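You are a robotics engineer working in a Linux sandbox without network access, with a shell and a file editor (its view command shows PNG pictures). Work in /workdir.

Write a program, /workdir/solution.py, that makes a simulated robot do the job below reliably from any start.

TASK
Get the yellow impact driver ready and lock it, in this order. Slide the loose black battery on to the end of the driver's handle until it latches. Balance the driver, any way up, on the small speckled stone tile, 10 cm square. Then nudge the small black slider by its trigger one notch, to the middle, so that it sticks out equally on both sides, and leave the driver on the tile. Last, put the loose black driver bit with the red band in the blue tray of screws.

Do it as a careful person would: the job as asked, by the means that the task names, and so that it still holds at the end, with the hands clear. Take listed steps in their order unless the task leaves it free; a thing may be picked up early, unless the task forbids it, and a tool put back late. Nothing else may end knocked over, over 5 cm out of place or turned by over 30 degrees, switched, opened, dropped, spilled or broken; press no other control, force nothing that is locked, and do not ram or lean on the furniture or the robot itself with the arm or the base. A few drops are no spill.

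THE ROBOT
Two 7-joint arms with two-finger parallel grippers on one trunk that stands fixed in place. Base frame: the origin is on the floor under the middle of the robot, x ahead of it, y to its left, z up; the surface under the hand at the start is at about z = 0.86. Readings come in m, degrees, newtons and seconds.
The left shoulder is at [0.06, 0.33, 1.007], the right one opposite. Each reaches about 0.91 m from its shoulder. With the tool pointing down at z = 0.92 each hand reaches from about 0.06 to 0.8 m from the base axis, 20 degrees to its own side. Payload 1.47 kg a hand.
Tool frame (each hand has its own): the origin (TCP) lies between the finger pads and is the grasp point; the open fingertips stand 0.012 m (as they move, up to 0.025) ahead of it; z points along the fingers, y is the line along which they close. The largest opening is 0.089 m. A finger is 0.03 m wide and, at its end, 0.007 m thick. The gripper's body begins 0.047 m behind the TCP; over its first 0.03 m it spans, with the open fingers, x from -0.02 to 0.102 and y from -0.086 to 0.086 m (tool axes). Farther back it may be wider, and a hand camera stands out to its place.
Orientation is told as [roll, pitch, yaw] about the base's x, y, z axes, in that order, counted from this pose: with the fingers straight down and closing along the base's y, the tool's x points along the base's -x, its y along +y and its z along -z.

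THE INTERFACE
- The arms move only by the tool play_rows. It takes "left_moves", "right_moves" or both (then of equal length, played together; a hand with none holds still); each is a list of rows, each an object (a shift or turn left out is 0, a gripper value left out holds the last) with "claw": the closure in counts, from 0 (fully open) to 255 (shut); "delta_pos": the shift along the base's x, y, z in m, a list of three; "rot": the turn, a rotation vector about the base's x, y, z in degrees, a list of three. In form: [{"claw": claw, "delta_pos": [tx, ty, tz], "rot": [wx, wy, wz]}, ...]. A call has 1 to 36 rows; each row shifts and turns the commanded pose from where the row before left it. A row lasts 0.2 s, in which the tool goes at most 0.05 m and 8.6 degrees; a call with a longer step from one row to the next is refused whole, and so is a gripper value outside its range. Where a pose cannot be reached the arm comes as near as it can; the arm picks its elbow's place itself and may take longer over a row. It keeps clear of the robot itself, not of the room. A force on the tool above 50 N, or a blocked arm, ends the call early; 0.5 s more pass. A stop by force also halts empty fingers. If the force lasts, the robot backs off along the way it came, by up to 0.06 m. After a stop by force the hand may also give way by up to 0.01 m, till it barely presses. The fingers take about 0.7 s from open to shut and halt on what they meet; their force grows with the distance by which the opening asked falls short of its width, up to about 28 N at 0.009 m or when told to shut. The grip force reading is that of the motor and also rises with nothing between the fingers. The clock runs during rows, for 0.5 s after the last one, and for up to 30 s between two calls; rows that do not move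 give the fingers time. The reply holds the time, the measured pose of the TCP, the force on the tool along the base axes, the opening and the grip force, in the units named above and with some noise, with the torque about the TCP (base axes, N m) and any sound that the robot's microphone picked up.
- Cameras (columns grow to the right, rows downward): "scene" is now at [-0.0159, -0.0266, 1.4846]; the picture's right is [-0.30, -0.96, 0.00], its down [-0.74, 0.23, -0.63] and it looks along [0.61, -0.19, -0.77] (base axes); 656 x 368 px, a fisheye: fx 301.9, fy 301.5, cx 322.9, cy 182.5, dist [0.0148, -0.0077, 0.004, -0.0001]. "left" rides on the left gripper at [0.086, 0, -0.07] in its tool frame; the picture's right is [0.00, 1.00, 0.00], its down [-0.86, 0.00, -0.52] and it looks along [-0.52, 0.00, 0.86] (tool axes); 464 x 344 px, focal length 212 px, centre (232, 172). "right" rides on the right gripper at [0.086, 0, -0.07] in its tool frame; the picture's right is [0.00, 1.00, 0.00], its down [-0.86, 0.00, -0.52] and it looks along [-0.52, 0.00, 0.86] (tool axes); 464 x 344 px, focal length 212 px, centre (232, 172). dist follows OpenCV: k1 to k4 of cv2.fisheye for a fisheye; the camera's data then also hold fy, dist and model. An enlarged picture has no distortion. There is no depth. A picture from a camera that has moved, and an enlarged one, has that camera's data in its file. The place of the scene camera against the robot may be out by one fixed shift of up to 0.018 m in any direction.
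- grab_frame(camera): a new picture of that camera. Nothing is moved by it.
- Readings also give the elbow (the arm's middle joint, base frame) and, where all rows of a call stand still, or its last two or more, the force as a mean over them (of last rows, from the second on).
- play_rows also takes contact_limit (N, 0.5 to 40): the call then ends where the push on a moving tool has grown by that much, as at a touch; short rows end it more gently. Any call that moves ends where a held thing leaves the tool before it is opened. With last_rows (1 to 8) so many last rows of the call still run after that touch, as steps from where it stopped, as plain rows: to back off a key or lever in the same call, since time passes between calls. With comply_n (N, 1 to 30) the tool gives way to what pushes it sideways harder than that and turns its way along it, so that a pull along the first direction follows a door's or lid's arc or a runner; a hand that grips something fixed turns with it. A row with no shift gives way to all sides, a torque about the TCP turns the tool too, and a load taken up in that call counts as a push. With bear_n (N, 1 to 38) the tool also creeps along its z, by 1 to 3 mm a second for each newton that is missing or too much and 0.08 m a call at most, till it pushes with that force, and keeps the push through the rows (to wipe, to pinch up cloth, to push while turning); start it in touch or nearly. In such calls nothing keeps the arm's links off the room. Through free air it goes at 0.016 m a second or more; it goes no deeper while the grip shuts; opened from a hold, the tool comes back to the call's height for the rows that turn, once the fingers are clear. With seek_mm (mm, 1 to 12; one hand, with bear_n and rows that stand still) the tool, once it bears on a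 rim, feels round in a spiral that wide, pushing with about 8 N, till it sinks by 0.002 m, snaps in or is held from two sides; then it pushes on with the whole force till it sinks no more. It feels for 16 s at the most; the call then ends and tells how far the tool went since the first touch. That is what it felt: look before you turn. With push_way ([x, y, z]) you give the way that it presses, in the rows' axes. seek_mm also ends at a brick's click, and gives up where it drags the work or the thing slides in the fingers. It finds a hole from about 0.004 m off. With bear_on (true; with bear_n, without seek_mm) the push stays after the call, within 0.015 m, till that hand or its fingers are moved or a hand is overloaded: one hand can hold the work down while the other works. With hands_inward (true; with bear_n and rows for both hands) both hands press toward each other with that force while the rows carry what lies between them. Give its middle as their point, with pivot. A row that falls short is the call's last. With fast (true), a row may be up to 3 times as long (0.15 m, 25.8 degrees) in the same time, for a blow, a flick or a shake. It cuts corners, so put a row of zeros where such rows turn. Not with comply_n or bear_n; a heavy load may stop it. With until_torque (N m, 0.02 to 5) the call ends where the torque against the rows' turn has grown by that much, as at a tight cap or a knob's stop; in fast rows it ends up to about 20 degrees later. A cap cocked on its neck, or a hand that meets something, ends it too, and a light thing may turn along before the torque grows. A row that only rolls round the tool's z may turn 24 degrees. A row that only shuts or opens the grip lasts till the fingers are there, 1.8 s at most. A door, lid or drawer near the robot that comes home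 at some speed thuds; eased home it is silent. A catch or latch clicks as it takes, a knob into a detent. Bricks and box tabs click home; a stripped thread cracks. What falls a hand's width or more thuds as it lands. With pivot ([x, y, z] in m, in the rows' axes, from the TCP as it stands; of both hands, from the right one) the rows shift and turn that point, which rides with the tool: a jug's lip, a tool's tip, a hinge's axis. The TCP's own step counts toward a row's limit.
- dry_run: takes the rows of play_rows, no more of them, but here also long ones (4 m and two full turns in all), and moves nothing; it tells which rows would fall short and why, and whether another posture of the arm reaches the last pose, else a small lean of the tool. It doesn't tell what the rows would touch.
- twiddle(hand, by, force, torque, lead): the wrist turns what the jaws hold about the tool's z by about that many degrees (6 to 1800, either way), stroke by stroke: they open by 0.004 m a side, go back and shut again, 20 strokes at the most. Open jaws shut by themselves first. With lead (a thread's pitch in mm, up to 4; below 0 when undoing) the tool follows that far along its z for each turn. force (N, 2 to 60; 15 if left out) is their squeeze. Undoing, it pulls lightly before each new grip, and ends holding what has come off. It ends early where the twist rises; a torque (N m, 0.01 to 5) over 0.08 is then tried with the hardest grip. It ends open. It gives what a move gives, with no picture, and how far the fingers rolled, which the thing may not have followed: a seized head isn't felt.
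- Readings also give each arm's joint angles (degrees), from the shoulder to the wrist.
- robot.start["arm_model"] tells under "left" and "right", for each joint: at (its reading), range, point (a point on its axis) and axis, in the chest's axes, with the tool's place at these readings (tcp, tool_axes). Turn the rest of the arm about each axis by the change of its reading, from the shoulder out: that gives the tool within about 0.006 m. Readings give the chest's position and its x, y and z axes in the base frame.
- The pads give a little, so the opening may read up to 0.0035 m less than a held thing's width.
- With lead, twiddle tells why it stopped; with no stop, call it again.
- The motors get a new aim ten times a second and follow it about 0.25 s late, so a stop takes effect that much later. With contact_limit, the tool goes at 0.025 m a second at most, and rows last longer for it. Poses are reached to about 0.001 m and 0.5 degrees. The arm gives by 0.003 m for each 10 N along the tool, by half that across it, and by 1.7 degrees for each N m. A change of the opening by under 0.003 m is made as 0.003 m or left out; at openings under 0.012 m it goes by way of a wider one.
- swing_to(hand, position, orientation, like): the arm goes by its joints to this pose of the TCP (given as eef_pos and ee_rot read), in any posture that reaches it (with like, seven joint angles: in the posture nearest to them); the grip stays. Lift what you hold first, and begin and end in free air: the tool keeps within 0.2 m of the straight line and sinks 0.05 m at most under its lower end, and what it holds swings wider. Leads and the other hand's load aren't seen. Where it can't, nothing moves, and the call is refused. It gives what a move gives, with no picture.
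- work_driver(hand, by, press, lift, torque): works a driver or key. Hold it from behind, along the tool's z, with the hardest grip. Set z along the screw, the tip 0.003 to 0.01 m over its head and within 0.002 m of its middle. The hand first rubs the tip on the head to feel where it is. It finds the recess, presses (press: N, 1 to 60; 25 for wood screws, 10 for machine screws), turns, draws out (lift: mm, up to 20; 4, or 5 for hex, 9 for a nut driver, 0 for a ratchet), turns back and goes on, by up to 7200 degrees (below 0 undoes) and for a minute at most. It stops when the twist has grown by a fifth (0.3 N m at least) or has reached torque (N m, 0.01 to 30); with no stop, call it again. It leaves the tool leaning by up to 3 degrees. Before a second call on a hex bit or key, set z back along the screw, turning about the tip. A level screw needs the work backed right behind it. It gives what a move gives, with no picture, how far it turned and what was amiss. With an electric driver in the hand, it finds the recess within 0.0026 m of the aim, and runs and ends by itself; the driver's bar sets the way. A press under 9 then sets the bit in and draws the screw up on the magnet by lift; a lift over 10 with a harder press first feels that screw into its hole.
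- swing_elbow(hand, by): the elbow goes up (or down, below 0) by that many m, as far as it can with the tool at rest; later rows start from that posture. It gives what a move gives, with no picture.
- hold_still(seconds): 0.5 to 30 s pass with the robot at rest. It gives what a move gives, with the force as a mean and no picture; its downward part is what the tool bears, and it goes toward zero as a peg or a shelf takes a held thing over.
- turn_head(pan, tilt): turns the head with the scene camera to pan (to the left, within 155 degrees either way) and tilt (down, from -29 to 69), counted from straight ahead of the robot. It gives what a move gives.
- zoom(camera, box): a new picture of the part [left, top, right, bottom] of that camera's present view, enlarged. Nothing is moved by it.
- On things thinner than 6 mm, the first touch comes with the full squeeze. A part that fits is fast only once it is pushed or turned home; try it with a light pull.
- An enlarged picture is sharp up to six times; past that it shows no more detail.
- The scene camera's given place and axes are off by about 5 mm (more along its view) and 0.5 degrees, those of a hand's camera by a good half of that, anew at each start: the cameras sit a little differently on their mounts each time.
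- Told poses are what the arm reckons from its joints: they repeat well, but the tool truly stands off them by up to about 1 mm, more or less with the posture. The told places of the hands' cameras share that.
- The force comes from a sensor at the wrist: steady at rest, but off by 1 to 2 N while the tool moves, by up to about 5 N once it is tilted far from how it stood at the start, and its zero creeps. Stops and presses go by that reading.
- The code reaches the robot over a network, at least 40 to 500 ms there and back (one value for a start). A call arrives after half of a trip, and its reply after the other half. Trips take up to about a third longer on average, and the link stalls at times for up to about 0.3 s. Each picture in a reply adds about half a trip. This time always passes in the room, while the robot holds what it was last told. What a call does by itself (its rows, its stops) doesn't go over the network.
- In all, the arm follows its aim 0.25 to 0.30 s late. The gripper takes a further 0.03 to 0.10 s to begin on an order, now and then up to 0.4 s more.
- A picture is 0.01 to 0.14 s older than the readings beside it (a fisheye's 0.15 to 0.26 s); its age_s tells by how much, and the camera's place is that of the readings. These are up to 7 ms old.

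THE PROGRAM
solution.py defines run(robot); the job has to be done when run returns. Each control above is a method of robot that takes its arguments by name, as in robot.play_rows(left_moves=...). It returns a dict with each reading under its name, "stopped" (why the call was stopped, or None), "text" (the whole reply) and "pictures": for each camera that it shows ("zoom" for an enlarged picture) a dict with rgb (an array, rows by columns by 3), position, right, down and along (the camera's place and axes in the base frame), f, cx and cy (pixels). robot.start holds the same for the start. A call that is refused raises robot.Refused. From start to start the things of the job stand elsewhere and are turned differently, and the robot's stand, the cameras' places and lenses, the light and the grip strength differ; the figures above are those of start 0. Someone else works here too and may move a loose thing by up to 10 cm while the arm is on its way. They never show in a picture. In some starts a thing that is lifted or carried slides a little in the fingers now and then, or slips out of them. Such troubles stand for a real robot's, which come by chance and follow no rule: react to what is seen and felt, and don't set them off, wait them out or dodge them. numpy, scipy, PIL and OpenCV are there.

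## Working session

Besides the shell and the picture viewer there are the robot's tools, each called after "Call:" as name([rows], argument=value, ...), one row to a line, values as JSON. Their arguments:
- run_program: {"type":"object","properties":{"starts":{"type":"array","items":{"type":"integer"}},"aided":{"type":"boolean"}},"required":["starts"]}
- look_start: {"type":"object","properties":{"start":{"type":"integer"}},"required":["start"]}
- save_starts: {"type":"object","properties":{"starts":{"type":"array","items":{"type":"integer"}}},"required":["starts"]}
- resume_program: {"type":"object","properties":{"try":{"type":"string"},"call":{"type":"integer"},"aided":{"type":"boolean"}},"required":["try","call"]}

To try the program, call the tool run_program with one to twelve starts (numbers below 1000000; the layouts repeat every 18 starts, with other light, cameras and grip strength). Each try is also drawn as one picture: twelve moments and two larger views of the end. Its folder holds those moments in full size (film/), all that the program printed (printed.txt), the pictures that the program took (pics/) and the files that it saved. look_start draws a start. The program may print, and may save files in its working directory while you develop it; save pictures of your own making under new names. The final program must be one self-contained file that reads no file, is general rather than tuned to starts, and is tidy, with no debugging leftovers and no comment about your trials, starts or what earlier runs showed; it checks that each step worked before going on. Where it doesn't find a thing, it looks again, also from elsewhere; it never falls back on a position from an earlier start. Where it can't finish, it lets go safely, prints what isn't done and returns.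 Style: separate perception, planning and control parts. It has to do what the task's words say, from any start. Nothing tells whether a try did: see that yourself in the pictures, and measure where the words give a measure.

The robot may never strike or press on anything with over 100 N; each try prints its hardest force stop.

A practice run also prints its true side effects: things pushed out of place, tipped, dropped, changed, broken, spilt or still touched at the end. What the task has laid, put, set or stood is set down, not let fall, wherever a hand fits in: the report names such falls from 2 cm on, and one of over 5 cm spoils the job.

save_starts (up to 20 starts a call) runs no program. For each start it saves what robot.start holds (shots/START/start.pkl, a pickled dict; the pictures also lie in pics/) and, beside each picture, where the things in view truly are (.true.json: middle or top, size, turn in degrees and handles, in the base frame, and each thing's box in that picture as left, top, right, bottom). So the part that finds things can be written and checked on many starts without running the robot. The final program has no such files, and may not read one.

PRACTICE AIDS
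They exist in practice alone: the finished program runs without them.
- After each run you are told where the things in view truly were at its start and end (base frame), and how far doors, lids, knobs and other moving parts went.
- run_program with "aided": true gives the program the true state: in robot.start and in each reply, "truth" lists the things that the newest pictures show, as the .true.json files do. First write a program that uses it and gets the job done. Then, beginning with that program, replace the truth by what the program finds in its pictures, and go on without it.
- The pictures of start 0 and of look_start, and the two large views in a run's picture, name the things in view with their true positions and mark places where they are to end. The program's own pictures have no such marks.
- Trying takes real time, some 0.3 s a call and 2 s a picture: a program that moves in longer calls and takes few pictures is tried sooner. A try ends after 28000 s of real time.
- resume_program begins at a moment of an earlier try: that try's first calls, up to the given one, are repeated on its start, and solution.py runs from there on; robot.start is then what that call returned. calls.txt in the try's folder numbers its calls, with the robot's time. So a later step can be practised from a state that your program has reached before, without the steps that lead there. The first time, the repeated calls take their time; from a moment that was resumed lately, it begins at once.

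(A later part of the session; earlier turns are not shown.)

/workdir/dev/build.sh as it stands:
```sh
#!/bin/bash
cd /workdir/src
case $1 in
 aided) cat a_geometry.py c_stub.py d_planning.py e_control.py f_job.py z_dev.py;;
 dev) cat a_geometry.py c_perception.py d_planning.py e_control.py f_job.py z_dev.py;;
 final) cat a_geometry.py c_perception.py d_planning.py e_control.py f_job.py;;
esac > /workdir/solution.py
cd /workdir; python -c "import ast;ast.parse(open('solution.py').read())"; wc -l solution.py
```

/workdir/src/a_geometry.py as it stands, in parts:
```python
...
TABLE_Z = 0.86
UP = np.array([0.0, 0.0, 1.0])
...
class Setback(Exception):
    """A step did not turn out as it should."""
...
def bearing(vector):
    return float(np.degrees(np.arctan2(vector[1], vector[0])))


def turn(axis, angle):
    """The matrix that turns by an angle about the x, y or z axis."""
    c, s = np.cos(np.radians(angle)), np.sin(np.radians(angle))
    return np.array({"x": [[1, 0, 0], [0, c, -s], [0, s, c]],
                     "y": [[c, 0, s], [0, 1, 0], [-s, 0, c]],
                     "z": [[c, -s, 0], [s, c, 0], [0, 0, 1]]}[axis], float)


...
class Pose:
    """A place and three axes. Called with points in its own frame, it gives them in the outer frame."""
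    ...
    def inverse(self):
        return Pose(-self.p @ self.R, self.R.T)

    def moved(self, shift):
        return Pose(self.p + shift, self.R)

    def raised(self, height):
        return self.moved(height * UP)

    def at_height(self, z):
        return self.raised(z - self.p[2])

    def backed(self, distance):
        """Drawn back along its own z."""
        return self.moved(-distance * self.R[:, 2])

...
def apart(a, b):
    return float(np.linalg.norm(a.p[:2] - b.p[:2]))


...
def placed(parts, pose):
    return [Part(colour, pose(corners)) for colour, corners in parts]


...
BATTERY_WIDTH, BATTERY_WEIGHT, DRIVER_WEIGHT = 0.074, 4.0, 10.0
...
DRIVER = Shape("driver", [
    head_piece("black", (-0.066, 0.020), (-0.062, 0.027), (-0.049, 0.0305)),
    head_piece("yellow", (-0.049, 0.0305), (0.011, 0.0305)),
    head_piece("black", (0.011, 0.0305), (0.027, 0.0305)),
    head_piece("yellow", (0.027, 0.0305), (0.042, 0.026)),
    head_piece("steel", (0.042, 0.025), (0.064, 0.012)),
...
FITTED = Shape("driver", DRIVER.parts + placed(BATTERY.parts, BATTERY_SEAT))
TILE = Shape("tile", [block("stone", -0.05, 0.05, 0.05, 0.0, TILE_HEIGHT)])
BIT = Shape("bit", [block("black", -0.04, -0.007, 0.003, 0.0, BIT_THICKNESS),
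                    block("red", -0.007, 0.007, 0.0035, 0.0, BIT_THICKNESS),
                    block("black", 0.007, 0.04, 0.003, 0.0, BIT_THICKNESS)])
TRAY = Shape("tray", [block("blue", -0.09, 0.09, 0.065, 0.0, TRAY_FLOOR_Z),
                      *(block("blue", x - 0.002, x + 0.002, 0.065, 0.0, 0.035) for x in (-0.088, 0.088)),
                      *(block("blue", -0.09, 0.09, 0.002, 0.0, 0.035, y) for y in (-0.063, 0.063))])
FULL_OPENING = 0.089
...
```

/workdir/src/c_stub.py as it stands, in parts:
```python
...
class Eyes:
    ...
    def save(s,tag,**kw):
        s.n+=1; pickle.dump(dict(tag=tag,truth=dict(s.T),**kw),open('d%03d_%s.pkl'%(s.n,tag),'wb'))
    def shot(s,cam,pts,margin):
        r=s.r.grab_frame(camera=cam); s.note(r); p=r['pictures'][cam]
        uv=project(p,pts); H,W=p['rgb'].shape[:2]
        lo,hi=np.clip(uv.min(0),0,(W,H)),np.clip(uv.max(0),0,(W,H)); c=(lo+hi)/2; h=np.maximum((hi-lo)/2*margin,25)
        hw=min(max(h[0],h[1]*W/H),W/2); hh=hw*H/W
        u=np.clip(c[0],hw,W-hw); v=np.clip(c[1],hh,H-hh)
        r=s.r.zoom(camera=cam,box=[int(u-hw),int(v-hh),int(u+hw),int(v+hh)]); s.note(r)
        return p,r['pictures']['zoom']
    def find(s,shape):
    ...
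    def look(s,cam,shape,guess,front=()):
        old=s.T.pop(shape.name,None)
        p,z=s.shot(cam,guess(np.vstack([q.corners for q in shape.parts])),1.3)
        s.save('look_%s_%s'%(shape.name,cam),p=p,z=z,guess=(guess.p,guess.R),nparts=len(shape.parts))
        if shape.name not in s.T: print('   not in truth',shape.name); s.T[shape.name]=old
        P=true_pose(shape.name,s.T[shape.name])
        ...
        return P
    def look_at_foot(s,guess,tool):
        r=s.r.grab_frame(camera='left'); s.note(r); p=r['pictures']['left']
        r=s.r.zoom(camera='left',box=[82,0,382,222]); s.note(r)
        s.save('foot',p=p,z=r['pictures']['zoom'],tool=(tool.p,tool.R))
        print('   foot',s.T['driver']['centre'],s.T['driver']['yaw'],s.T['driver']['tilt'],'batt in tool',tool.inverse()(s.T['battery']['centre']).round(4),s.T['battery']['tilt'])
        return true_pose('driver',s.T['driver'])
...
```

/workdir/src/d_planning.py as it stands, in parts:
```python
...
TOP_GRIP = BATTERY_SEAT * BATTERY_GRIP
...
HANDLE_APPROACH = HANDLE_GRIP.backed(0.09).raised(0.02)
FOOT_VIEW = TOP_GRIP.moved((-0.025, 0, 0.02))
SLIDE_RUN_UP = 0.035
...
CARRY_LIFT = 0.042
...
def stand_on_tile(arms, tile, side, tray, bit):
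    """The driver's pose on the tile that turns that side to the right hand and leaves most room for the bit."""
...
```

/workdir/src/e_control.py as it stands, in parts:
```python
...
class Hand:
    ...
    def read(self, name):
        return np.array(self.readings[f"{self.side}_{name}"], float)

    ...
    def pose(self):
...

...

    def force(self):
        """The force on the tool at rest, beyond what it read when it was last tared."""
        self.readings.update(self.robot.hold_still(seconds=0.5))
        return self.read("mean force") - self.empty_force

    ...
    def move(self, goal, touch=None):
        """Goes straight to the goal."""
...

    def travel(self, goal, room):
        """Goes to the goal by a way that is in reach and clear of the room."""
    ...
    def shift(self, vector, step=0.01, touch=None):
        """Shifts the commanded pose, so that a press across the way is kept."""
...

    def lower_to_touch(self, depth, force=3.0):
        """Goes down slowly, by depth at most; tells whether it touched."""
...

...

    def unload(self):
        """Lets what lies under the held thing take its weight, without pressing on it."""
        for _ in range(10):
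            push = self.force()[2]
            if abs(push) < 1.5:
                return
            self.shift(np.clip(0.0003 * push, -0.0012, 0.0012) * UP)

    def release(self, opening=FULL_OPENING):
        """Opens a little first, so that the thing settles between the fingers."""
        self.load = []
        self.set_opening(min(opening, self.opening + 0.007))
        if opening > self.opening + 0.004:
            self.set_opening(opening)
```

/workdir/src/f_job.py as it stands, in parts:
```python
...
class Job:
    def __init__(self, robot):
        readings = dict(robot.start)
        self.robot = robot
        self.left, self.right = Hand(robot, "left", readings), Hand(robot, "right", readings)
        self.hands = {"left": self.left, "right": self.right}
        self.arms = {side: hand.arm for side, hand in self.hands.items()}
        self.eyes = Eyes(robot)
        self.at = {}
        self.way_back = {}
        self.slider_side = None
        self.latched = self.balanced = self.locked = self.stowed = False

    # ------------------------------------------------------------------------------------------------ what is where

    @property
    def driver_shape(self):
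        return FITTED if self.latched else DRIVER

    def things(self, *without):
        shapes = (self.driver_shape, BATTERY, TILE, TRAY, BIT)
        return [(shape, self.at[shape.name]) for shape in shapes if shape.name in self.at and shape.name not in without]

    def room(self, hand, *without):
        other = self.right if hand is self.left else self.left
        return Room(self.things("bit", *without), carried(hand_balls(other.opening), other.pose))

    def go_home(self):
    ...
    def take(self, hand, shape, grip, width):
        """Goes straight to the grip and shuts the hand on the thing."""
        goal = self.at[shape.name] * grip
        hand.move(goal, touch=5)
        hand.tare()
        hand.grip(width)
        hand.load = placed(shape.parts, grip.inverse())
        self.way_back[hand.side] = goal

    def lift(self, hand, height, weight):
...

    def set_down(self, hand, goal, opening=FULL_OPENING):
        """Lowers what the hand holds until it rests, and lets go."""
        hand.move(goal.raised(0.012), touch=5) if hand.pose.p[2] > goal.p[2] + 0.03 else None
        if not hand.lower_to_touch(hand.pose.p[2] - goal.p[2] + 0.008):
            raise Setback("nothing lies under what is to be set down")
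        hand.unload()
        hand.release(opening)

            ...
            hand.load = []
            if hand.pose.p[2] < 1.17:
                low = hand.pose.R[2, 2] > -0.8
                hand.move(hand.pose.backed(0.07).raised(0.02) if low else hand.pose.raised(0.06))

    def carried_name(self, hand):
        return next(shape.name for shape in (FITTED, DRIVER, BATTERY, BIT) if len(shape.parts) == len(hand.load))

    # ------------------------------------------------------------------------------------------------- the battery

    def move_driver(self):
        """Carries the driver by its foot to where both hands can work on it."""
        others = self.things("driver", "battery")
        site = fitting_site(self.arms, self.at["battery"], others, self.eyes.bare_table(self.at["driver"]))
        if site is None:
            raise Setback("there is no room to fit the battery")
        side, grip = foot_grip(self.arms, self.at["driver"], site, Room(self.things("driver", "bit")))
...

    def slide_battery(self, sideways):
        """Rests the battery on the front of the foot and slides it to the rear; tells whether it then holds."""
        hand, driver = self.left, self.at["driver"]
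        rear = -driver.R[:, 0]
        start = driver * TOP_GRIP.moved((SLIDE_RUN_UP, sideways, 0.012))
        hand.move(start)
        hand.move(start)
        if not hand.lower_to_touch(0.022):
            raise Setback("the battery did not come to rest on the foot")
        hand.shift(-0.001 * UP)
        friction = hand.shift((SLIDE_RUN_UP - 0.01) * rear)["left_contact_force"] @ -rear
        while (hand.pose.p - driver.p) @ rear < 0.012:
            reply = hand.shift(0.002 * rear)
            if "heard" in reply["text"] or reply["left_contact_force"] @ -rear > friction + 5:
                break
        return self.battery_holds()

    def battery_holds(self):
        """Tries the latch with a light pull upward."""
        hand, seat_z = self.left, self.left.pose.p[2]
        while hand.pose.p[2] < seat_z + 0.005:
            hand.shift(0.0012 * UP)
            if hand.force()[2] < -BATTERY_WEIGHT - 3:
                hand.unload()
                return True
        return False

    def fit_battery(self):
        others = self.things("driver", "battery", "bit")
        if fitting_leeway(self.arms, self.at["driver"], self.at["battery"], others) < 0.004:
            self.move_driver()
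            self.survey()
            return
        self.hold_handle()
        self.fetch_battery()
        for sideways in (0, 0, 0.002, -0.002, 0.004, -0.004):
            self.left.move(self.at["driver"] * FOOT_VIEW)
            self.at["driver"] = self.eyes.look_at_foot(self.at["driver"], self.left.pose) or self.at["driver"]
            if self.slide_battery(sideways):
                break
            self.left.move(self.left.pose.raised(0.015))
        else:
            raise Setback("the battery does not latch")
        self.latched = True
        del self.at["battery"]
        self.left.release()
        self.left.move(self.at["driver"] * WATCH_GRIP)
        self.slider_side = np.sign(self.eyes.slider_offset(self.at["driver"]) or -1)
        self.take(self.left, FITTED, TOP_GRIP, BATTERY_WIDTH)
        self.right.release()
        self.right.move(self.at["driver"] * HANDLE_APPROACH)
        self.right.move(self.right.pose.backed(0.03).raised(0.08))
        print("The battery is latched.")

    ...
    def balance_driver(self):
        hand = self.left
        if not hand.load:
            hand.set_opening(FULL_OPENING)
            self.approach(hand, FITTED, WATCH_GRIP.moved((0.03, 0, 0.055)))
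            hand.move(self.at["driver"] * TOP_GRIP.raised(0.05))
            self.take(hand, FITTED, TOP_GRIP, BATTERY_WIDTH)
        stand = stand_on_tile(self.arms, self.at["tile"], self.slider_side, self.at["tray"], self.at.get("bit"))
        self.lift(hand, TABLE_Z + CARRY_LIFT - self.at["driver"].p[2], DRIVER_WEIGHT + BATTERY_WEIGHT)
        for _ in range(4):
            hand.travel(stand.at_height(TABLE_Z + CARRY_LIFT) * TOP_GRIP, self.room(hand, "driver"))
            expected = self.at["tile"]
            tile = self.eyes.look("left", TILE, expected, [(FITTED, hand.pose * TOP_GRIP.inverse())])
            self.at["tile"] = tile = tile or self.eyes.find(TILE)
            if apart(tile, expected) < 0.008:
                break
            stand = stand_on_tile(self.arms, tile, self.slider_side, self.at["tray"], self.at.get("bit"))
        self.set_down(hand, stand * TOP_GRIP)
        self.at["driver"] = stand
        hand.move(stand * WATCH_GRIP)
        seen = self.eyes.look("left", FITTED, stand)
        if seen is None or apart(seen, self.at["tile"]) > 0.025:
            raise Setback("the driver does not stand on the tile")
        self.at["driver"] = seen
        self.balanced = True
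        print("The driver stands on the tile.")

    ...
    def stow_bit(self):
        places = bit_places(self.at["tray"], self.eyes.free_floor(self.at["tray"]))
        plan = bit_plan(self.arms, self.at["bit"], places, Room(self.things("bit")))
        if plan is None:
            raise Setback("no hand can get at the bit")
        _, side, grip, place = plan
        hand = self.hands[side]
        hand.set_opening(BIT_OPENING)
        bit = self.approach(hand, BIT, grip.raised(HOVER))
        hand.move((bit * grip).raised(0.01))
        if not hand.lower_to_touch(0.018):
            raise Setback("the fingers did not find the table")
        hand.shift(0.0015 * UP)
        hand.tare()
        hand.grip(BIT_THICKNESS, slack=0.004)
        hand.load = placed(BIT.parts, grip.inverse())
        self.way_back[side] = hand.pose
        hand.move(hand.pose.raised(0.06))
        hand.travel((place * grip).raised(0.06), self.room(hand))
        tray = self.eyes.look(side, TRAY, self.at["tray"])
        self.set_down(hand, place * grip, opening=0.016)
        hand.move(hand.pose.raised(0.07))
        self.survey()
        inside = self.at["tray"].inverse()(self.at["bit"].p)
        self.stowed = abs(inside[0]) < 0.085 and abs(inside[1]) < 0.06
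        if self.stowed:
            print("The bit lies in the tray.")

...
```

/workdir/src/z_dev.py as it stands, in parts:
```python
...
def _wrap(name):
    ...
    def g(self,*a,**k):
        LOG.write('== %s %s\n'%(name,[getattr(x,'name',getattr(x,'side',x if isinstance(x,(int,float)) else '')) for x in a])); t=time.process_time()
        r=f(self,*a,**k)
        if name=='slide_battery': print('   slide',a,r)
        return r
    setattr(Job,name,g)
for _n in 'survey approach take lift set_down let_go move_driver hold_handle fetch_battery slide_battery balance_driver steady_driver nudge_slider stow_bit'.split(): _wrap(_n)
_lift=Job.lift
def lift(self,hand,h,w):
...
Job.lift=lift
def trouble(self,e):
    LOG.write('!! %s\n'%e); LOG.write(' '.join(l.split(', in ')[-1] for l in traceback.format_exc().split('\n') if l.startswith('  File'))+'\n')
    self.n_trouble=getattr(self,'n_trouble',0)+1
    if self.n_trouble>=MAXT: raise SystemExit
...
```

```bash
cd /workdir && python - <<'EOF'
p='src/f_job.py'; s=open(p).read()
def swap(a,b,new):
    global s
    s=s[:s.index(a)]+new+s[s.index(b):]
swap("    def set_down(","    # ------------------------------------------------------------------------------------------------- the battery",'''    def held_pose(self, hand, shape, grip):
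        """The grip as it is now, for the thing may have slid in the fingers."""
        seen = self.eyes.look_in_hand(hand.side, shape, hand.pose * grip.inverse())
        if seen is not None:
            grip = seen.inverse() * hand.pose
            hand.load = placed(shape.parts, grip.inverse())
        return grip

    def set_down(self, hand, goal, opening=FULL_OPENING):
        """Lowers what the hand holds until it rests, and lets go."""
        if not hand.lower_to_touch(hand.pose.p[2] - goal.p[2] + 0.008):
            raise Setback("nothing lies under what is to be set down")
        hand.unload()
        hand.release(opening)

    def put_back(self, hand):
        name, goal = self.taken[hand.side]
        if apart(hand.pose, goal) > 0.01:
            hand.move(hand.pose.raised(0.01), touch=8)
            hand.travel(goal.raised(CARRY_LIFT), self.room(hand, name))
        self.set_down(hand, goal)

    def let_go(self):
        """Puts back what the hands carry, opens them and draws them back."""
        for hand in (self.left, self.right):
            if hand.load and hand.holds:
                self.put_back(hand)
            if hand.holds:
                hand.release()
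            hand.load = []
            if hand.pose.p[2] < 1.17:
                level = hand.pose.R[2, 2] > -0.8
                hand.move(hand.pose.backed(0.07).raised(0.02) if level else hand.pose.raised(0.06))

''')
s=s.replace("self.way_back[hand.side] = goal","self.taken[hand.side] = (shape.name, goal)").replace("self.way_back = {}","self.taken = {}").replace("self.way_back[side] = hand.pose","self.taken[side] = (BIT.name, hand.pose)")
swap("    def slide_battery(","    def battery_holds(",'''    def rest_battery(self, forward, sideways):
        """Lowers the battery on to the foot; gives how much higher than usual the hand then stands."""
        goal = self.at["driver"] * TOP_GRIP.moved((forward, sideways, 0))
        self.left.move(goal.at_height(self.left.pose.p[2]))
        if not self.left.lower_to_touch(self.left.pose.p[2] - goal.p[2] + 0.008):
            raise Setback("the battery did not come to rest on the foot")
        return self.left.pose.p[2] - goal.p[2]

    def renew_grip(self):
        """Lets the foot bear the battery and takes it again, level and deep in the fingers."""
        hand, load = self.left, self.left.load
        hand.move(hand.pose.raised(0.008))
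        self.rest_battery(0.018, 0)
        hand.unload()
        hand.release(BATTERY_WIDTH + 0.007)
        hand.move(self.at["driver"] * TOP_GRIP.moved((0.018, 0, 0)))
        hand.grip(BATTERY_WIDTH)
        hand.load = load
        hand.move(hand.pose.raised(0.008))

    def slide_battery(self, sideways, press):
        """Rests the battery on the front of the foot and slides it to the rear; tells whether it then holds."""
        hand, driver = self.left, self.at["driver"]
        rear = -driver.R[:, 0]
        if self.rest_battery(SLIDE_RUN_UP, sideways) > 0.003:
            self.renew_grip()
            self.rest_battery(SLIDE_RUN_UP, sideways)
        hand.shift((SLIDE_RUN_UP - 0.014) * rear)
        hand.bear(press - BATTERY_WEIGHT)
        while (hand.pose.p - driver.p) @ rear < 0.009:
            reply = hand.shift(0.002 * rear)
            if "heard" in reply["text"] or (hand.read("contact_force") - hand.empty_force) @ -rear > 0.6 * press + 5:
                break
        hand.bear(-2)
        return self.battery_holds()

''')
s=s.replace('''        for sideways in (0, 0, 0.002, -0.002, 0.004, -0.004):
            self.left.move(self.at["driver"] * FOOT_VIEW)
            self.at["driver"] = self.eyes.look_at_foot(self.at["driver"], self.left.pose) or self.at["driver"]
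            if self.slide_battery(sideways):
                break
            self.left.move(self.left.pose.raised(0.015))
''','''        for sideways, press in ((0, 10), (0, 14), (0.004, 12), (-0.004, 12), (0, 20)):
            self.left.move(self.at["driver"] * FOOT_VIEW)
            self.at["driver"] = self.eyes.look_at_foot(self.at["driver"], self.left.pose) or self.at["driver"]
            if self.slide_battery(sideways, press):
                break
            self.left.move(self.left.pose.raised(0.015), touch=8)
''')
swap("        stand = stand_on_tile(self.arms, self.at[\"tile\"]","        self.at[\"driver\"] = stand\n",'''        stand = stand_on_tile(self.arms, self.at["tile"], self.slider_side, self.at["tray"], self.at.get("bit"))
        self.lift(hand, TABLE_Z + CARRY_LIFT - self.at["driver"].p[2], DRIVER_WEIGHT + BATTERY_WEIGHT)
        grip = self.held_pose(hand, FITTED, TOP_GRIP)
        for _ in range(4):
            hand.travel(stand.at_height(TABLE_Z + CARRY_LIFT) * grip, self.room(hand, "driver"))
            expected = self.at["tile"]
            tile = self.eyes.look("left", TILE, expected, [(FITTED, hand.pose * grip.inverse())])
            self.at["tile"] = tile = tile or self.eyes.find(TILE)
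            if apart(tile, expected) < 0.008:
                break
            stand = stand_on_tile(self.arms, tile, self.slider_side, self.at["tray"], self.at.get("bit"))
        grip = self.held_pose(hand, FITTED, grip)
        hand.move(stand.raised(0.014) * grip)
        self.set_down(hand, stand * grip)
''')
s=s.replace('''        tray = self.eyes.look(side, TRAY, self.at["tray"])
        self.set_down''','''        hand.move((place * grip).raised(0.02), touch=4)
        self.set_down''')
s=s.replace("FOOT_VIEW)\n\n    def rest","FOOT_VIEW)\n\n    def rest")
open(p,'w').write(s)

p='src/e_control.py'; s=open(p).read()
swap("    def unload(self):","    def release(",'''    def bear(self, push):
        """Moves up or down until the tool bears that upward force."""
        for _ in range(10):
            excess = self.force()[2] - push
            if abs(excess) < 1.2:
                return
            self.shift(np.clip(0.0004 * excess, -0.002, 0.002) * UP)

    def unload(self):
        """Lets what lies under the held thing take its weight, without pressing on it."""
        self.bear(0)

''')
s=s.replace('''    def force(self):''','''    @property
    def holds(self):
        return self.read("grasp_force") > 5 and self.opening > 0.002

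    def force(self):''')
open(p,'w').write(s)

p='src/d_planning.py'; s=open(p).read()
s=s.replace("FOOT_VIEW = TOP_GRIP.moved((-0.025, 0, 0.02))","FOOT_VIEW = TOP_GRIP.moved((-0.025, 0, 0.03))")
open(p,'w').write(s)

p='src/c_stub.py'; s=open(p).read()
s=s.replace("    def look_at_foot(",'''    def look_in_hand(s,cam,shape,guess):
        p,z=s.shot(cam,guess(np.vstack([q.corners for q in DRIVER.parts])),1.1)
        s.save('inhand_%s'%cam,p=p,z=z,guess=(guess.p,guess.R),nparts=len(shape.parts))
        t=s.T['driver']; c=np.array(t['centre']); R=turn('z',t['yaw'])
        if len(shape.parts)>len(DRIVER.parts):
            d=R.T@(np.array(s.T['battery']['centre'])-c); pitch=bearing((d[2],d[0]))-bearing((0.111,-0.0295))
            if t['tilt']>=1: R=R@turn('y',np.sign(pitch)*t['tilt'])
            print('   inhand',np.round(guess.inverse()(c)-(0.0295,0,0.088),4),round(pitch,1),t['tilt'])
        return Pose(c,R)*Pose((-0.0295,0,-0.088))
    def look_at_foot(''')
open(p,'w').write(s)
p='src/z_dev.py'; s=open(p).read()
s=s[:s.index("_lift=Job.lift")]+s[s.index("def trouble("):]
s=s.replace("fetch_battery slide_battery","fetch_battery renew_grip slide_battery").replace("if name=='slide_battery': print('   slide',a,r)","if name in('slide_battery','renew_grip'): print('  ',name,a,r)")
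open(p,'w').write(s)
EOF
dev/build.sh aided; grep -n "foot_top_z" -B8 -A12 shots/0/pics/000_scene.true.json | sed -n 1,10p; python -c "
import json
for t in json.load(open('/workdir/shots/0/pics/000_scene.true.json'))['things']: print(t)"
```

```text
1086 solution.py
1:{"time_s": 0.0, "things": [{"name": "yellow impact driver", "centre": [0.44, -0.15, 0.948], "size": [0.19, 0.061, 0.176], "yaw": 180.0, "tilt": 0, "foot_top_z": [0.86, 1.036], "handles": [[0.48, -0.15, 0.977]], "box": [288, 128, 326, 223]}, {"name": "black countertop sample", "centre": [0.356, 0.093, 0.87], "size": [0.1, 0.1, 0.02], "yaw": 111.0, "tilt": 0, "foot_top_z": [0.86, 0.88], "box": [196, 220, 252, 277]}, {"name": "yellow impact driver direction slider", "centre": [0.469, -0.146, 0.918], "handles": [[0.469, -0.122, 0.917]], "moves": "slides", "axis": [0.0, 1.0, 0.0], "now": 0.004, "shut_open": [-0.004, 0.004]}, {"name": "driver bit", "centre": [0.388, 0.194, 0.864], "size": [0.081, 0.006, 0.007], "yaw": 13.0, "tilt": 0, "foot_top_z": [0.86, 0.867], "box": [180, 231, 191, 260]}, {"name": "screw tray", "centre": [0.62, 0.0, 0.877], "size": [0.18, 0.13, 0.035], "yaw": -90.0, "tilt": 0, "foot_top_z": [0.86, 0.895], "box": [213, 136, 280, 187]}, {"name": "yellow impact driver trigger", "centre": [0.448, -0.15, 0.938], "handles": [[0.44, -0.15, 0.938]], "moves": "slides", "axis": [1.0, 0.0, 0.0], "now": -0.0, "shut_open": [0.0, 0.008], "box": [307, 172, 315, 184]}, {"name": "yellow impact driver battery", "centre": [0.365, -0.08, 0.883], "size": [0.114, 0.074, 0.046], "yaw": -180.0, "tilt": 0, "foot_top_z": [0.86, 0.906], "box": [272, 199, 314, 251]}, {"name": "caulking gun trigger", "centre": [0.425, -0.354, 0.878], "handles": [[0.448, -0.355, 0.876]], "moves": "turns", "axis": [0.12, 0.02, 0.99], "pivot":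 [0.365, -0.351, 0.886], "now": -0.0, "shut_open": [0.0, 20.0], "box": [378, 167, 396, 193]}, {"name": "caulking gun", "centre": [0.413, -0.412, 0.881], "size": [0.054, 0.165, 0.465], "yaw": 10.0, "tilt": 90, "foot_top_z": [0.844, 0.918], "handles": [[0.419, -0.301, 0.878]], "box": [336, 161, 474, 225]}, {"name": "tack cloth", "centre": [0.368, 0.347, 0.863], "corners": [[0.298, 0.262, 0.863], [0.454, 0.279, 0.864], [0.44, 0.436, 0.864], [0.283, 0.419, 0.863]], "top_z": 0.865, "own_corners": [[0.44, 0.436, 0.864], [0.283, 0.419, 0.863], [0.298, 0.262, 0.863], [0.454, 0.279, 0.864]], "lies_open": 1.0, "box": [100, 226, 167, 309]}, {"name": "cabinet screw", "centre": [0.591, 0.049, 0.868], "size": [0.063, 0.01, 0.009], "yaw": -88.0, "tilt": 0, "foot_top_z": [0.864, 0.873]}]}
{'name': 'yellow impact driver', 'centre': [0.44, -0.15, 0.948], 'size': [0.19, 0.061, 0.176], 'yaw': 180.0, 'tilt': 0, 'foot_top_z': [0.86, 1.036], 'handles': [[0.48, -0.15, 0.977]], 'box': [288, 128, 326, 223]}
{'name': 'black countertop sample', 'centre': [0.356, 0.093, 0.87], 'size': [0.1, 0.1, 0.02], 'yaw': 111.0, 'tilt': 0, 'foot_top_z': [0.86, 0.88], 'box': [196, 220, 252, 277]}
{'name': 'yellow impact driver direction slider', 'centre': [0.469, -0.146, 0.918], 'handles': [[0.469, -0.122, 0.917]], 'moves': 'slides', 'axis': [0.0, 1.0, 0.0], 'now': 0.004, 'shut_open': [-0.004, 0.004]}
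{'name': 'driver bit', 'centre': [0.388, 0.194, 0.864], 'size': [0.081, 0.006, 0.007], 'yaw': 13.0, 'tilt': 0, 'foot_top_z': [0.86, 0.867], 'box': [180, 231, 191, 260]}
{'name': 'screw tray', 'centre': [0.62, 0.0, 0.877], 'size': [0.18, 0.13, 0.035], 'yaw': -90.0, 'tilt': 0, 'foot_top_z': [0.86, 0.895], 'box': [213, 136, 280, 187]}
{'name': 'yellow impact driver trigger', 'centre': [0.448, -0.15, 0.938], 'handles': [[0.44, -0.15, 0.938]], 'moves': 'slides', 'axis': [1.0, 0.0, 0.0], 'now': -0.0, 'shut_open': [0.0, 0.008], 'box': [307, 172, 315, 184]}
{'name': 'yellow impact driver battery', 'centre': [0.365, -0.08, 0.883], 'size': [0.114, 0.074, 0.046], 'yaw': -180.0, 'tilt': 0, 'foot_top_z': [0.86, 0.906], 'box': [272, 199, 314, 251]}
{'name': 'caulking gun trigger', 'centre': [0.425, -0.354, 0.878], 'handles': [[0.448, -0.355, 0.876]], 'moves': 'turns', 'axis': [0.12, 0.02, 0.99], 'pivot': [0.365, -0.351, 0.886], 'now': -0.0, 'shut_open': [0.0, 20.0], 'box': [378, 167, 396, 193]}
{'name': 'caulking gun', 'centre': [0.413, -0.412, 0.881], 'size': [0.054, 0.165, 0.465], 'yaw': 10.0, 'tilt': 90, 'foot_top_z': [0.844, 0.918], 'handles': [[0.419, -0.301, 0.878]], 'box': [336, 161, 474, 225]}
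{'name': 'tack cloth', 'centre': [0.368, 0.347, 0.863], 'corners': [[0.298, 0.262, 0.863], [0.454, 0.279, 0.864], [0.44, 0.436, 0.864], [0.283, 0.419, 0.863]], 'top_z': 0.865, 'own_corners': [[0.44, 0.436, 0.864], [0.283, 0.419, 0.863], [0.298, 0.262, 0.863], [0.454, 0.279, 0.864]], 'lies_open': 1.0, 'box': [100, 226, 167, 309]}
{'name': 'cabinet screw', 'centre': [0.591, 0.049, 0.868], 'size': [0.063, 0.01, 0.009], 'yaw': -88.0, 'tilt': 0, 'foot_top_z': [0.864, 0.873]}
```

Call:
run_program(starts=[5,10], aided=true)

```text
start 5: the program ran to its end; ended at 236 s after 210 calls; force stops 0; side effects: none; picture: runs/018_start5/film.png
truly, at the start (base frame, m): yellow impact driver middle [0.39, -0.1, 0.948], turned 180.0 degrees; black countertop sample middle [0.398, 0.199, 0.87], turned 49.0 degrees; yellow impact driver direction slider middle [0.419, -0.096, 0.918], slid to 0.004 (shut -0.004, open 0.004); driver bit middle [0.26, 0.085, 0.864], turned 129.0 degrees; screw tray middle [0.57, 0.05, 0.877], turned -90.0 degrees; yellow impact driver trigger middle [0.398, -0.1, 0.938], slid to -0.0 (shut 0.0, open 0.008); caulking gun trigger middle [0.375, -0.304, 0.878], turned to -0.0 degrees (shut 0.0, open 20.0); yellow impact driver battery middle [0.315, -0.03, 0.883], turned 180.0 degrees; cabinet screw middle [0.541, 0.099, 0.868], turned -88.0 degrees; caulking gun middle [0.363, -0.363, 0.881], turned 10.0 degrees; cabinet screw middle [0.562, 0.097, 0.868], turned -94.0 degrees; cabinet screw middle [0.542, 0.029, 0.868], turned -85.0 degrees; cabinet screw middle [0.582, 0.097, 0.868], turned -96.0 degrees; cabinet screw middle [0.56, 0.029, 0.868], turned -88.0 degrees; tack cloth middle [0.318, 0.396, 0.863], its own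 corners [[0.39, 0.486, 0.864], [0.234, 0.469, 0.863], [0.248, 0.312, 0.863], [0.404, 0.329, 0.864]], 100% lying open
truly, at the end (base frame, m): yellow impact driver middle [0.426, 0.182, 0.968], turned -30.0 degrees; black countertop sample middle [0.398, 0.199, 0.87], turned 49.0 degrees; yellow impact driver direction slider middle [0.401, 0.197, 0.938], slid to 0.0001 (shut -0.004, open 0.004); driver bit middle [0.338, 0.052, 0.863], turned 130.0 degrees; screw tray middle [0.57, 0.05, 0.877], turned -90.0 degrees; yellow impact driver battery middle [0.4, 0.197, 1.079], turned -31.0 degrees; yellow impact driver trigger middle [0.419, 0.186, 0.958], slid to -0.0 (shut 0.0, open 0.008); caulking gun trigger middle [0.375, -0.304, 0.878], turned to -0.0 degrees (shut 0.0, open 20.0); caulking gun middle [0.363, -0.363, 0.881], turned 10.0 degrees; tack cloth middle [0.318, 0.396, 0.863], its own corners [[0.39, 0.486, 0.864], [0.234, 0.469, 0.863], [0.248, 0.312, 0.863], [0.404, 0.329, 0.864]], 100% lying open; cabinet screw middle [0.541, 0.099, 0.868], turned -88.0 degrees; microfiber cloth middle [0.551, 0.33, 0.866], its own corners [[0.601, 0.431, 0.863], [0.598, 0.43, 0.869], [0.595, 0.231, 0.869], [0.599, 0.231, 0.863]], 52% lying open; cabinet screw middle [0.562, 0.097, 0.868], turned -94.0 degrees; cabinet screw middle [0.582, 0.097, 0.868], turned -96.0 degrees
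truly, parts that move: yellow impact driver direction slider slides from -4 (shut) to 4 (open) mm: 4 at the start, 0.1 to 4 on the way, 0.1 at the end; yellow impact driver trigger slides from 0 (shut) to 8 (open) mm: -0 at the start, -0 to -0 on the way, -0 at the end; caulking gun trigger turns from 0 (shut) to 20 (open) degrees: -0 at the start, -0 to -0 on the way, -0 at the end; yellow impact driver battery gauge button slides from 0 (shut) to 3 (open) mm: -0 at the start, -0 to -0 on the way, -0 at the end; yellow impact driver battery release catch slides from 0 (shut) to 3 (open) mm: -0 at the start, -0 to -0 on the way, -0 at the end
   foot [0.39, -0.1, 0.948] 179.0 0 batt in tool [ 0.0033 -0.0003  0.007 ] 1
   slide_battery (0, 10) True
The battery is latched.
   inhand [-0.0007  0.0008 -0.0007] -0.2 0
   inhand [-0.0001 -0.0006  0.0002] 0.2 0
The driver stands on the tile.
Setback: the right hand has no free way.
The slider is 0.1 mm from the middle.
Setback: the left hand did not get its grip.
TILTED bit {'name': 'driver bit', 'centre': [0.338, 0.052, 0.863], 'size': [0.081, 0.006, 0.007], 'yaw': 130.0, 'tilt': 30, 'foot_top_z': [0.858, 0.868]}
gave up
cpu 4

start 10: the program ran to its end; ended at 241 s after 203 calls; force stops 0; side effects: none; picture: runs/018_start10/film.png
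truly, at the start (base frame, m): yellow impact driver middle [0.608, -0.184, 0.948], turned -81.0 degrees; black countertop sample middle [0.481, 0.221, 0.87], turned 171.0 degrees; yellow impact driver direction slider middle [0.6, -0.156, 0.918], slid to 0.004 (shut -0.004, open 0.004); driver bit middle [0.306, 0.264, 0.864], turned -119.0 degrees; screw tray middle [0.62, 0.1, 0.877], turned -90.0 degrees; yellow impact driver battery middle [0.365, 0.02, 0.883], turned 180.0 degrees; caulking gun trigger middle [0.425, -0.254, 0.878], turned to -0.0 degrees (shut 0.0, open 20.0); caulking gun middle [0.413, -0.313, 0.881], turned 10.0 degrees; yellow impact driver trigger middle [0.607, -0.176, 0.938], slid to -0.0 (shut 0.0, open 0.008); cabinet screw middle [0.591, 0.148, 0.868], turned -88.0 degrees; cabinet screw middle [0.592, 0.079, 0.868], turned -85.0 degrees; cabinet screw middle [0.612, 0.147, 0.868], turned -94.0 degrees
truly, at the end (base frame, m): yellow impact driver middle [0.513, 0.213, 0.968], turned -15.0 degrees; black countertop sample middle [0.481, 0.221, 0.87], turned 171.0 degrees; yellow impact driver direction slider middle [0.485, 0.221, 0.938], slid to -0.0003 (shut -0.004, open 0.004); driver bit middle [0.306, 0.264, 0.864], turned -119.0 degrees; screw tray middle [0.62, 0.1, 0.877], turned -90.0 degrees; yellow impact driver battery gauge button middle [0.537, 0.188, 1.088], slid to -0.0 (shut 0.0, open 0.003); yellow impact driver battery middle [0.484, 0.221, 1.079], turned -15.0 degrees; yellow impact driver battery release catch middle [0.542, 0.206, 1.069], slid to -0.0 (shut 0.0, open 0.003); yellow impact driver trigger middle [0.506, 0.215, 0.958], slid to -0.0 (shut 0.0, open 0.008); cabinet screw middle [0.591, 0.148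, 0.868], turned -88.0 degrees; caulking gun middle [0.416, -0.309, 0.881], turned 14.0 degrees; cabinet screw middle [0.612, 0.147, 0.868], turned -94.0 degrees; caulking gun trigger middle [0.424, -0.249, 0.878], turned to -0.0 degrees (shut 0.0, open 20.0); cabinet screw middle [0.632, 0.147, 0.868], turned -96.0 degrees; cabinet screw middle [0.592, 0.079, 0.868], turned -85.0 degrees; cabinet screw middle [0.61, 0.079, 0.868], turned -88.0 degrees
truly, parts that move: yellow impact driver direction slider slides from -4 (shut) to 4 (open) mm: 4 at the start, -0.3 to 4 on the way, -0.3 at the end; caulking gun trigger turns from 0 (shut) to 20 (open) degrees: -0 at the start, -0 to -0 on the way, -0 at the end; yellow impact driver trigger slides from 0 (shut) to 8 (open) mm: -0 at the start, -0 to -0 on the way, -0 at the end; yellow impact driver battery gauge button slides from 0 (shut) to 3 (open) mm: -0 at the start, -0 to -0 on the way, -0 at the end; yellow impact driver battery release catch slides from 0 (shut) to 3 (open) mm: -0 at the start, -0 to -0 on the way, -0 at the end
   foot [0.396, -0.099, 0.949] 178.0 2 batt in tool [0.0038 0.0002 0.0079] 0
   renew_grip () None
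   slide_battery (0, 10) True
The battery is latched.
   inhand [ 0.0002 -0.0003  0.0006] -0.3 0
   inhand [-0.0015  0.0005 -0.0004] -0.2 0
The driver stands on the tile.
The slider is 0.3 mm from the middle.
Setback: the right hand has no free way.
Setback: the left hand fell short.
Setback: the left hand has no free way.
Setback: the left hand has no free way.
gave up
cpu 5
```

View /workdir/runs/018_start10/film.png

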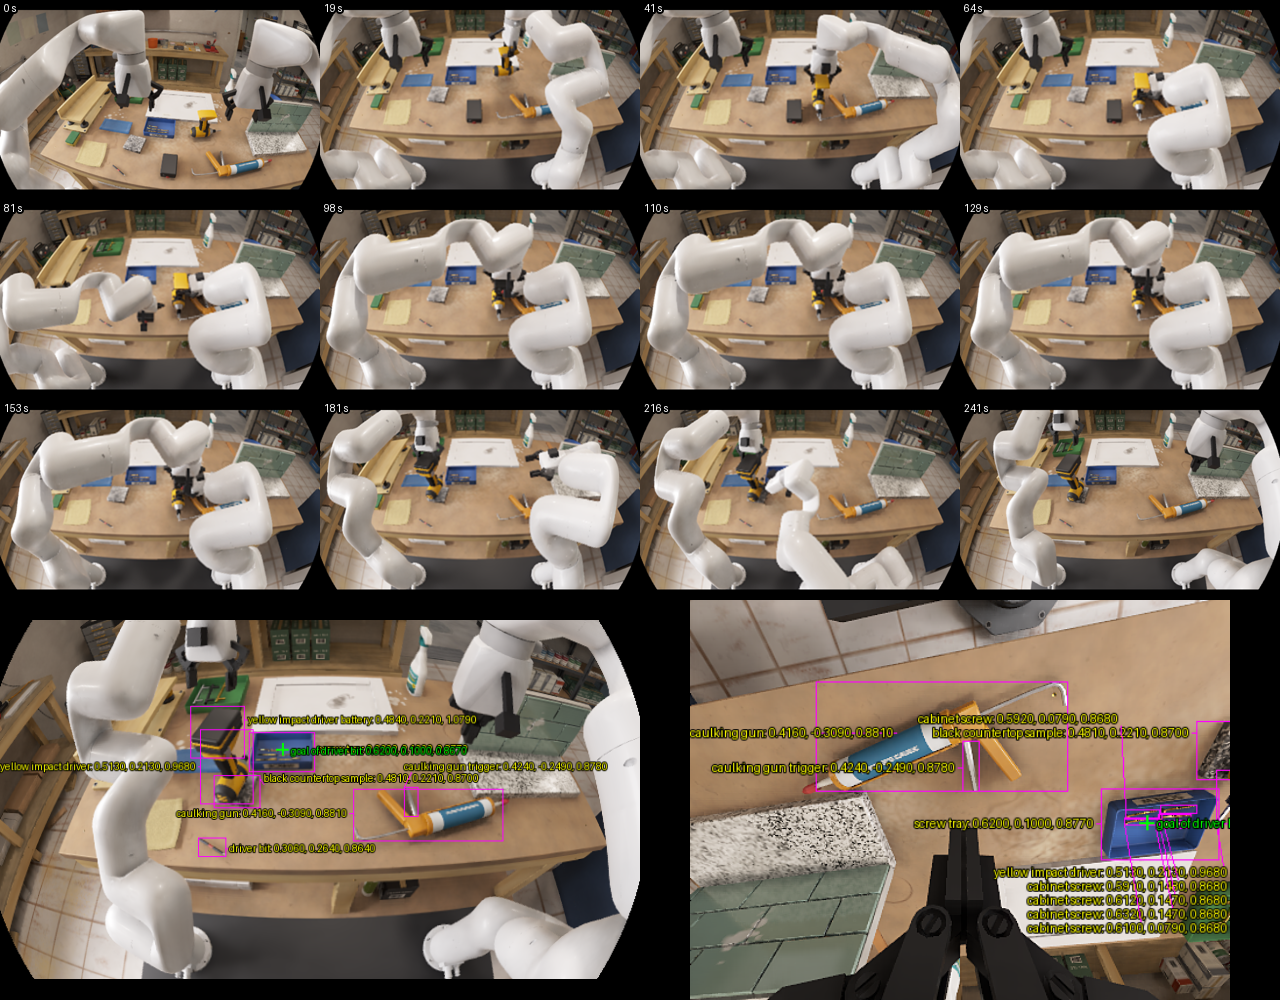

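```bash
cd /workdir && cut -c1-200 runs/018_start10/log.txt | awk 'NR<=45' ; echo ...; grep -n '!!' -B6 -A3 runs/018_start10/log.txt | cut -c1-200
```

```text
== let_go []
== survey []
   2.6 r n2 p[0.3296, -0.2494, 1.2198] h170 F[0.1, 0.3, 0.2] M[-0.04, 0.02, -0.01] w0.0889 q[72, -37, -28, 100, -18, 112, -129]  
   4.0 l n2 p[0.3298, 0.2101, 1.2199] h190 F[-0.2, 0.1, 0.2] M[-0.01, -0.03, 0.0] w0.0889 q[46, -28, -13, 100, -6, 107, -138]  
== move_driver []
   6.0 r n1 p[0.3301, -0.2496, 1.2196] h170 F[0.0, -0.1, 0.0] M[0.0, 0.0, 0.01] w0.0889 q[72, -37, -29, 100, -18, 112, -129]  
== approach ['right', 'driver', '']
   8.8 r n9 p[0.6028, -0.1533, 1.1063] h99 F[0.4, -0.1, -0.4] M[0.02, 0.06, 0.01] w0.0889 q[51, 29, -51, 65, 22, 96, -93]  
== take ['right', 'driver', '', 0.058]
  12.9 r n2 p[0.6027, -0.1526, 1.033] h99 F[-0.1, -0.2, 0.1] M[0.02, -0.03, 0.0] w0.0889 q[57, 27, -52, 81, 21, 82, -94]  
  16.3 r n1 p[0.6028, -0.1527, 1.0334] h99 F[0.1, 0.6, 2.7] M[-0.01, 0.03, 0.0] w0.0605 q[57, 27, -52, 81, 21, 82, -94]  
== lift ['right', 0.042, 10.0]
  17.6 r n3 p[0.6031, -0.1534, 1.0746] h99 F[0.4, -0.3, -10.1] M[-0.03, 0.0, -0.01] w0.0605 q[54, 27, -51, 73, 21, 89, -94]  
  23.4 r n19 p[0.4324, -0.0997, 1.0736] h-0 F[0.1, -0.4, -9.9] M[0.05, 0.06, -0.01] w0.0605 q[90, -14, -52, 108, -11, 81, 41]  
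== set_down ['right', '']
  29.4 r n34 p[0.4322, -0.0997, 1.0384] h-0 F[0.1, -0.1, -10.0] M[0.03, 0.03, -0.01] w0.0598 q[89, -14, -52, 114, -11, 75, 41]  stopped in row 26 (right hand): the force on the tool changed by as much
  31.4 r n1 p[0.4324, -0.1001, 1.038] h-0 F[0.3, -0.3, -7.4] M[0.04, 0.14, 0.0] w0.0598 q[89, -13, -52, 114, -11, 75, 41]  
  33.4 r n1 p[0.4322, -0.1001, 1.0364] h-0 F[0.6, 0.4, -6.0] M[0.05, 0.26, -0.03] w0.0598 q[89, -13, -52, 114, -10, 75, 41]  
  35.5 r n1 p[0.4322, -0.1002, 1.035] h-0 F[0.3, 0.3, -4.6] M[0.12, 0.27, -0.03] w0.0598 q[89, -13, -52, 114, -10, 75, 41]  
  37.5 r n1 p[0.432, -0.1001, 1.0349] h-0 F[-0.4, 0.2, -0.8] M[0.09, 0.23, -0.04] w0.0598 q[89, -13, -52, 114, -11, 75, 41]  
  40.7 r n1 p[0.4315, -0.1005, 1.0355] h-0 F[-0.1, -0.2, 0.2] M[0.03, -0.02, 0.0] w0.0668 q[89, -13, -52, 114, -10, 76, 40]  
  42.0 r n1 p[0.4314, -0.1006, 1.0353] h-0 F[-0.2, 0.0, 0.2] M[0.01, -0.03, 0.01] w0.0889 q[89, -13, -52, 114, -10, 75, 40]  
  43.1 r n2 p[0.4318, -0.1001, 1.0815] h-0 F[-0.3, 0.1, 0.6] M[-0.01, -0.04, 0.0] w0.0889 q[88, -13, -50, 107, -10, 82, 41]  
== survey []
  48.4 r n22 p[0.3311, -0.2502, 1.22] h170 F[0.0, 0.1, 0.3] M[-0.03, 0.01, -0.01] w0.0889 q[116, -58, -34, 96, -38, 129, -100]  
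== hold_handle []
  49.9 r n1 p[0.3312, -0.25, 1.2199] h170 F[0.2, 0.0, 0.2] M[0.0, 0.03, 0.0] w0.0889 q[116, -57, -34, 96, -37, 129, -100]  
== approach ['right', 'driver', '']
  59.7 r n40 p[0.4345, -0.187, 1.0253] h269 F[0.2, 0.0, 0.3] M[-0.04, 0.01, 0.03] w0.0889 q[82, 41, -110, 136, 86, 124, 43]  
  61.2 r n2 p[0.4354, -0.1503, 0.9929] h269 F[0.0, -0.4, 0.7] M[-0.06, -0.01, -0.02] w0.0889 q[86, 43, -106, 139, 92, 120, 43]  
  64.0 r n2 p[0.436, -0.1025, 0.9745] h269 F[-0.3, -0.2, 0.6] M[-0.06, -0.01, -0.04] w0.0889 q[92, 46, -103, 142, 100, 115, 46]  
  66.6 r n1 p[0.436, -0.1022, 0.9741] h269 F[-0.7, -0.3, 0.3] M[-0.03, 0.39, 0.05] w0.0511 q[92, 45, -102, 141, 100, 115, 46]  
== fetch_battery []
  67.5 l n1 p[0.3301, 0.2094, 1.2197] h190 F[-0.3, 0.1, -0.1] M[-0.02, -0.04, 0.0] w0.0889 q[46, -28, -13, 100, -6, 108, -138]  
== approach ['left', 'battery', '']
  70.0 l n8 p[0.365, 0.0204, 0.9646] h180 F[-0.3, 0.0, -0.1] M[0.01, -0.03, 0.01] w0.0889 q[49, -15, 3, 137, -20, 47, -116]  
== take ['left', 'battery', '', 0.074]
  74.1 l n2 p[0.3654, 0.0199, 0.891] h180 F[-0.2, 0.0, 0.0] M[0.0, -0.02, 0.0] w0.0889 q[46, -8, 4, 143, -27, 34, -109]  
  77.1 l n1 p[0.3655, 0.0195, 0.8915] h180 F[-1.4, 0.5, 3.2] M[0.32, -0.37, 0.12] w0.0738 q[46, -8, 4, 143, -27, 34, -109]  
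== lift ['left', 0.025, 4.0]
  78.2 l n2 p[0.3648, 0.0198, 0.9154] h180 F[0.0, -0.2, -4.2] M[0.02, 0.0, 0.01] w0.0738 q[47, -10, 4, 142, -24, 38, -112]  
  80.7 l n3 p[0.3477, 0.0554, 0.935] h180 F[-0.1, 0.0, -4.3] M[0.01, 0.01, 0.01] w0.0738 q[48, -20, 2, 147, -22, 42, -115]  
  85.2 l n18 p[0.4497, -0.1025, 1.0949] h179 F[-0.3, 0.0, -4.1] M[0.0, -0.02, -0.01] w0.0738 q[50, 10, 5, 88, -18, 71, -122]  
  86.2 l n1 p[0.4499, -0.1032, 1.0957] h179 F[-0.5, 0.0, -4.4] M[0.01, -0.09, 0.0] w0.0738 q[49, 10, 5, 88, -18, 70, -122]  
== slide_battery [0, 10]
...
121- 225.7 r n1 p[0.4638, 0.1443, 0.9444] h255 F[-0.3, 0.5, 0.0] M[-0.02, -0.04, -0.05] w0.0000 q[114, 76, -98, 121, 124, 84, 94]  
122- 226.6 r n1 p[0.4593, 0.1251, 0.9741] h255 F[-0.2, 0.7, -0.1] M[-0.04, -0.04, -0.04] w0.0000 q[116, 74, -102, 123, 120, 86, 94]  
123- 228.1 l n1 p[0.5052, 0.2151, 1.0853] h-15 F[-0.4, 0.1, -0.1] M[-0.03, -0.05, 0.0] w0.0808 q[27, 16, -15, 76, 3, 109, -3]  
124- 229.2 l n1 p[0.5052, 0.2151, 1.0853] h-15 F[-0.3, 0.2, -0.1] M[-0.04, -0.03, 0.01] w0.0889 q[27, 16, -15, 76, 3, 109, -3]  
125- 230.3 l n2 p[0.5053, 0.2148, 1.1448] h-15 F[-0.1, 0.1, -0.4] M[-0.02, 0.01, 0.02] w0.0886 q[25, 21, -15, 59, 4, 121, -4]  
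126-== survey []
127:!! the right hand has no free way
128-run centre_slider g survey go_home travel
129-== let_go []
130- 232.1 l n2 p[0.505, 0.2153, 1.1938] h-15 F[-0.3, 0.3, 0.1] M[-0.04, -0.05, 0.01] w0.0889 q[17, 37, -10, 22, 5, 141, -3]  
131:!! the left hand fell short
132-run g let_go move follow
133-== let_go []
134- 233.4 r n3 p[0.4463, 0.0728, 1.04] h255 F[-0.3, 0.3, 0.1] M[-0.03, -0.03, -0.04] w0.0000 q[117, 71, -113, 127, 111, 94, 94]  
135-== survey []
136- 241.3 r n35 p[0.3309, -0.249, 1.2183] h170 F[-0.3, 0.2, -0.3] M[-0.02, -0.05, 0.02] w0.0000 q[154, 34, -157, 101, 14, 110, -171]  
137:!! the left hand has no free way
138-run g survey go_home travel
139-== let_go []
140-== survey []
141:!! the left hand has no free way
142-run g survey go_home travel
```

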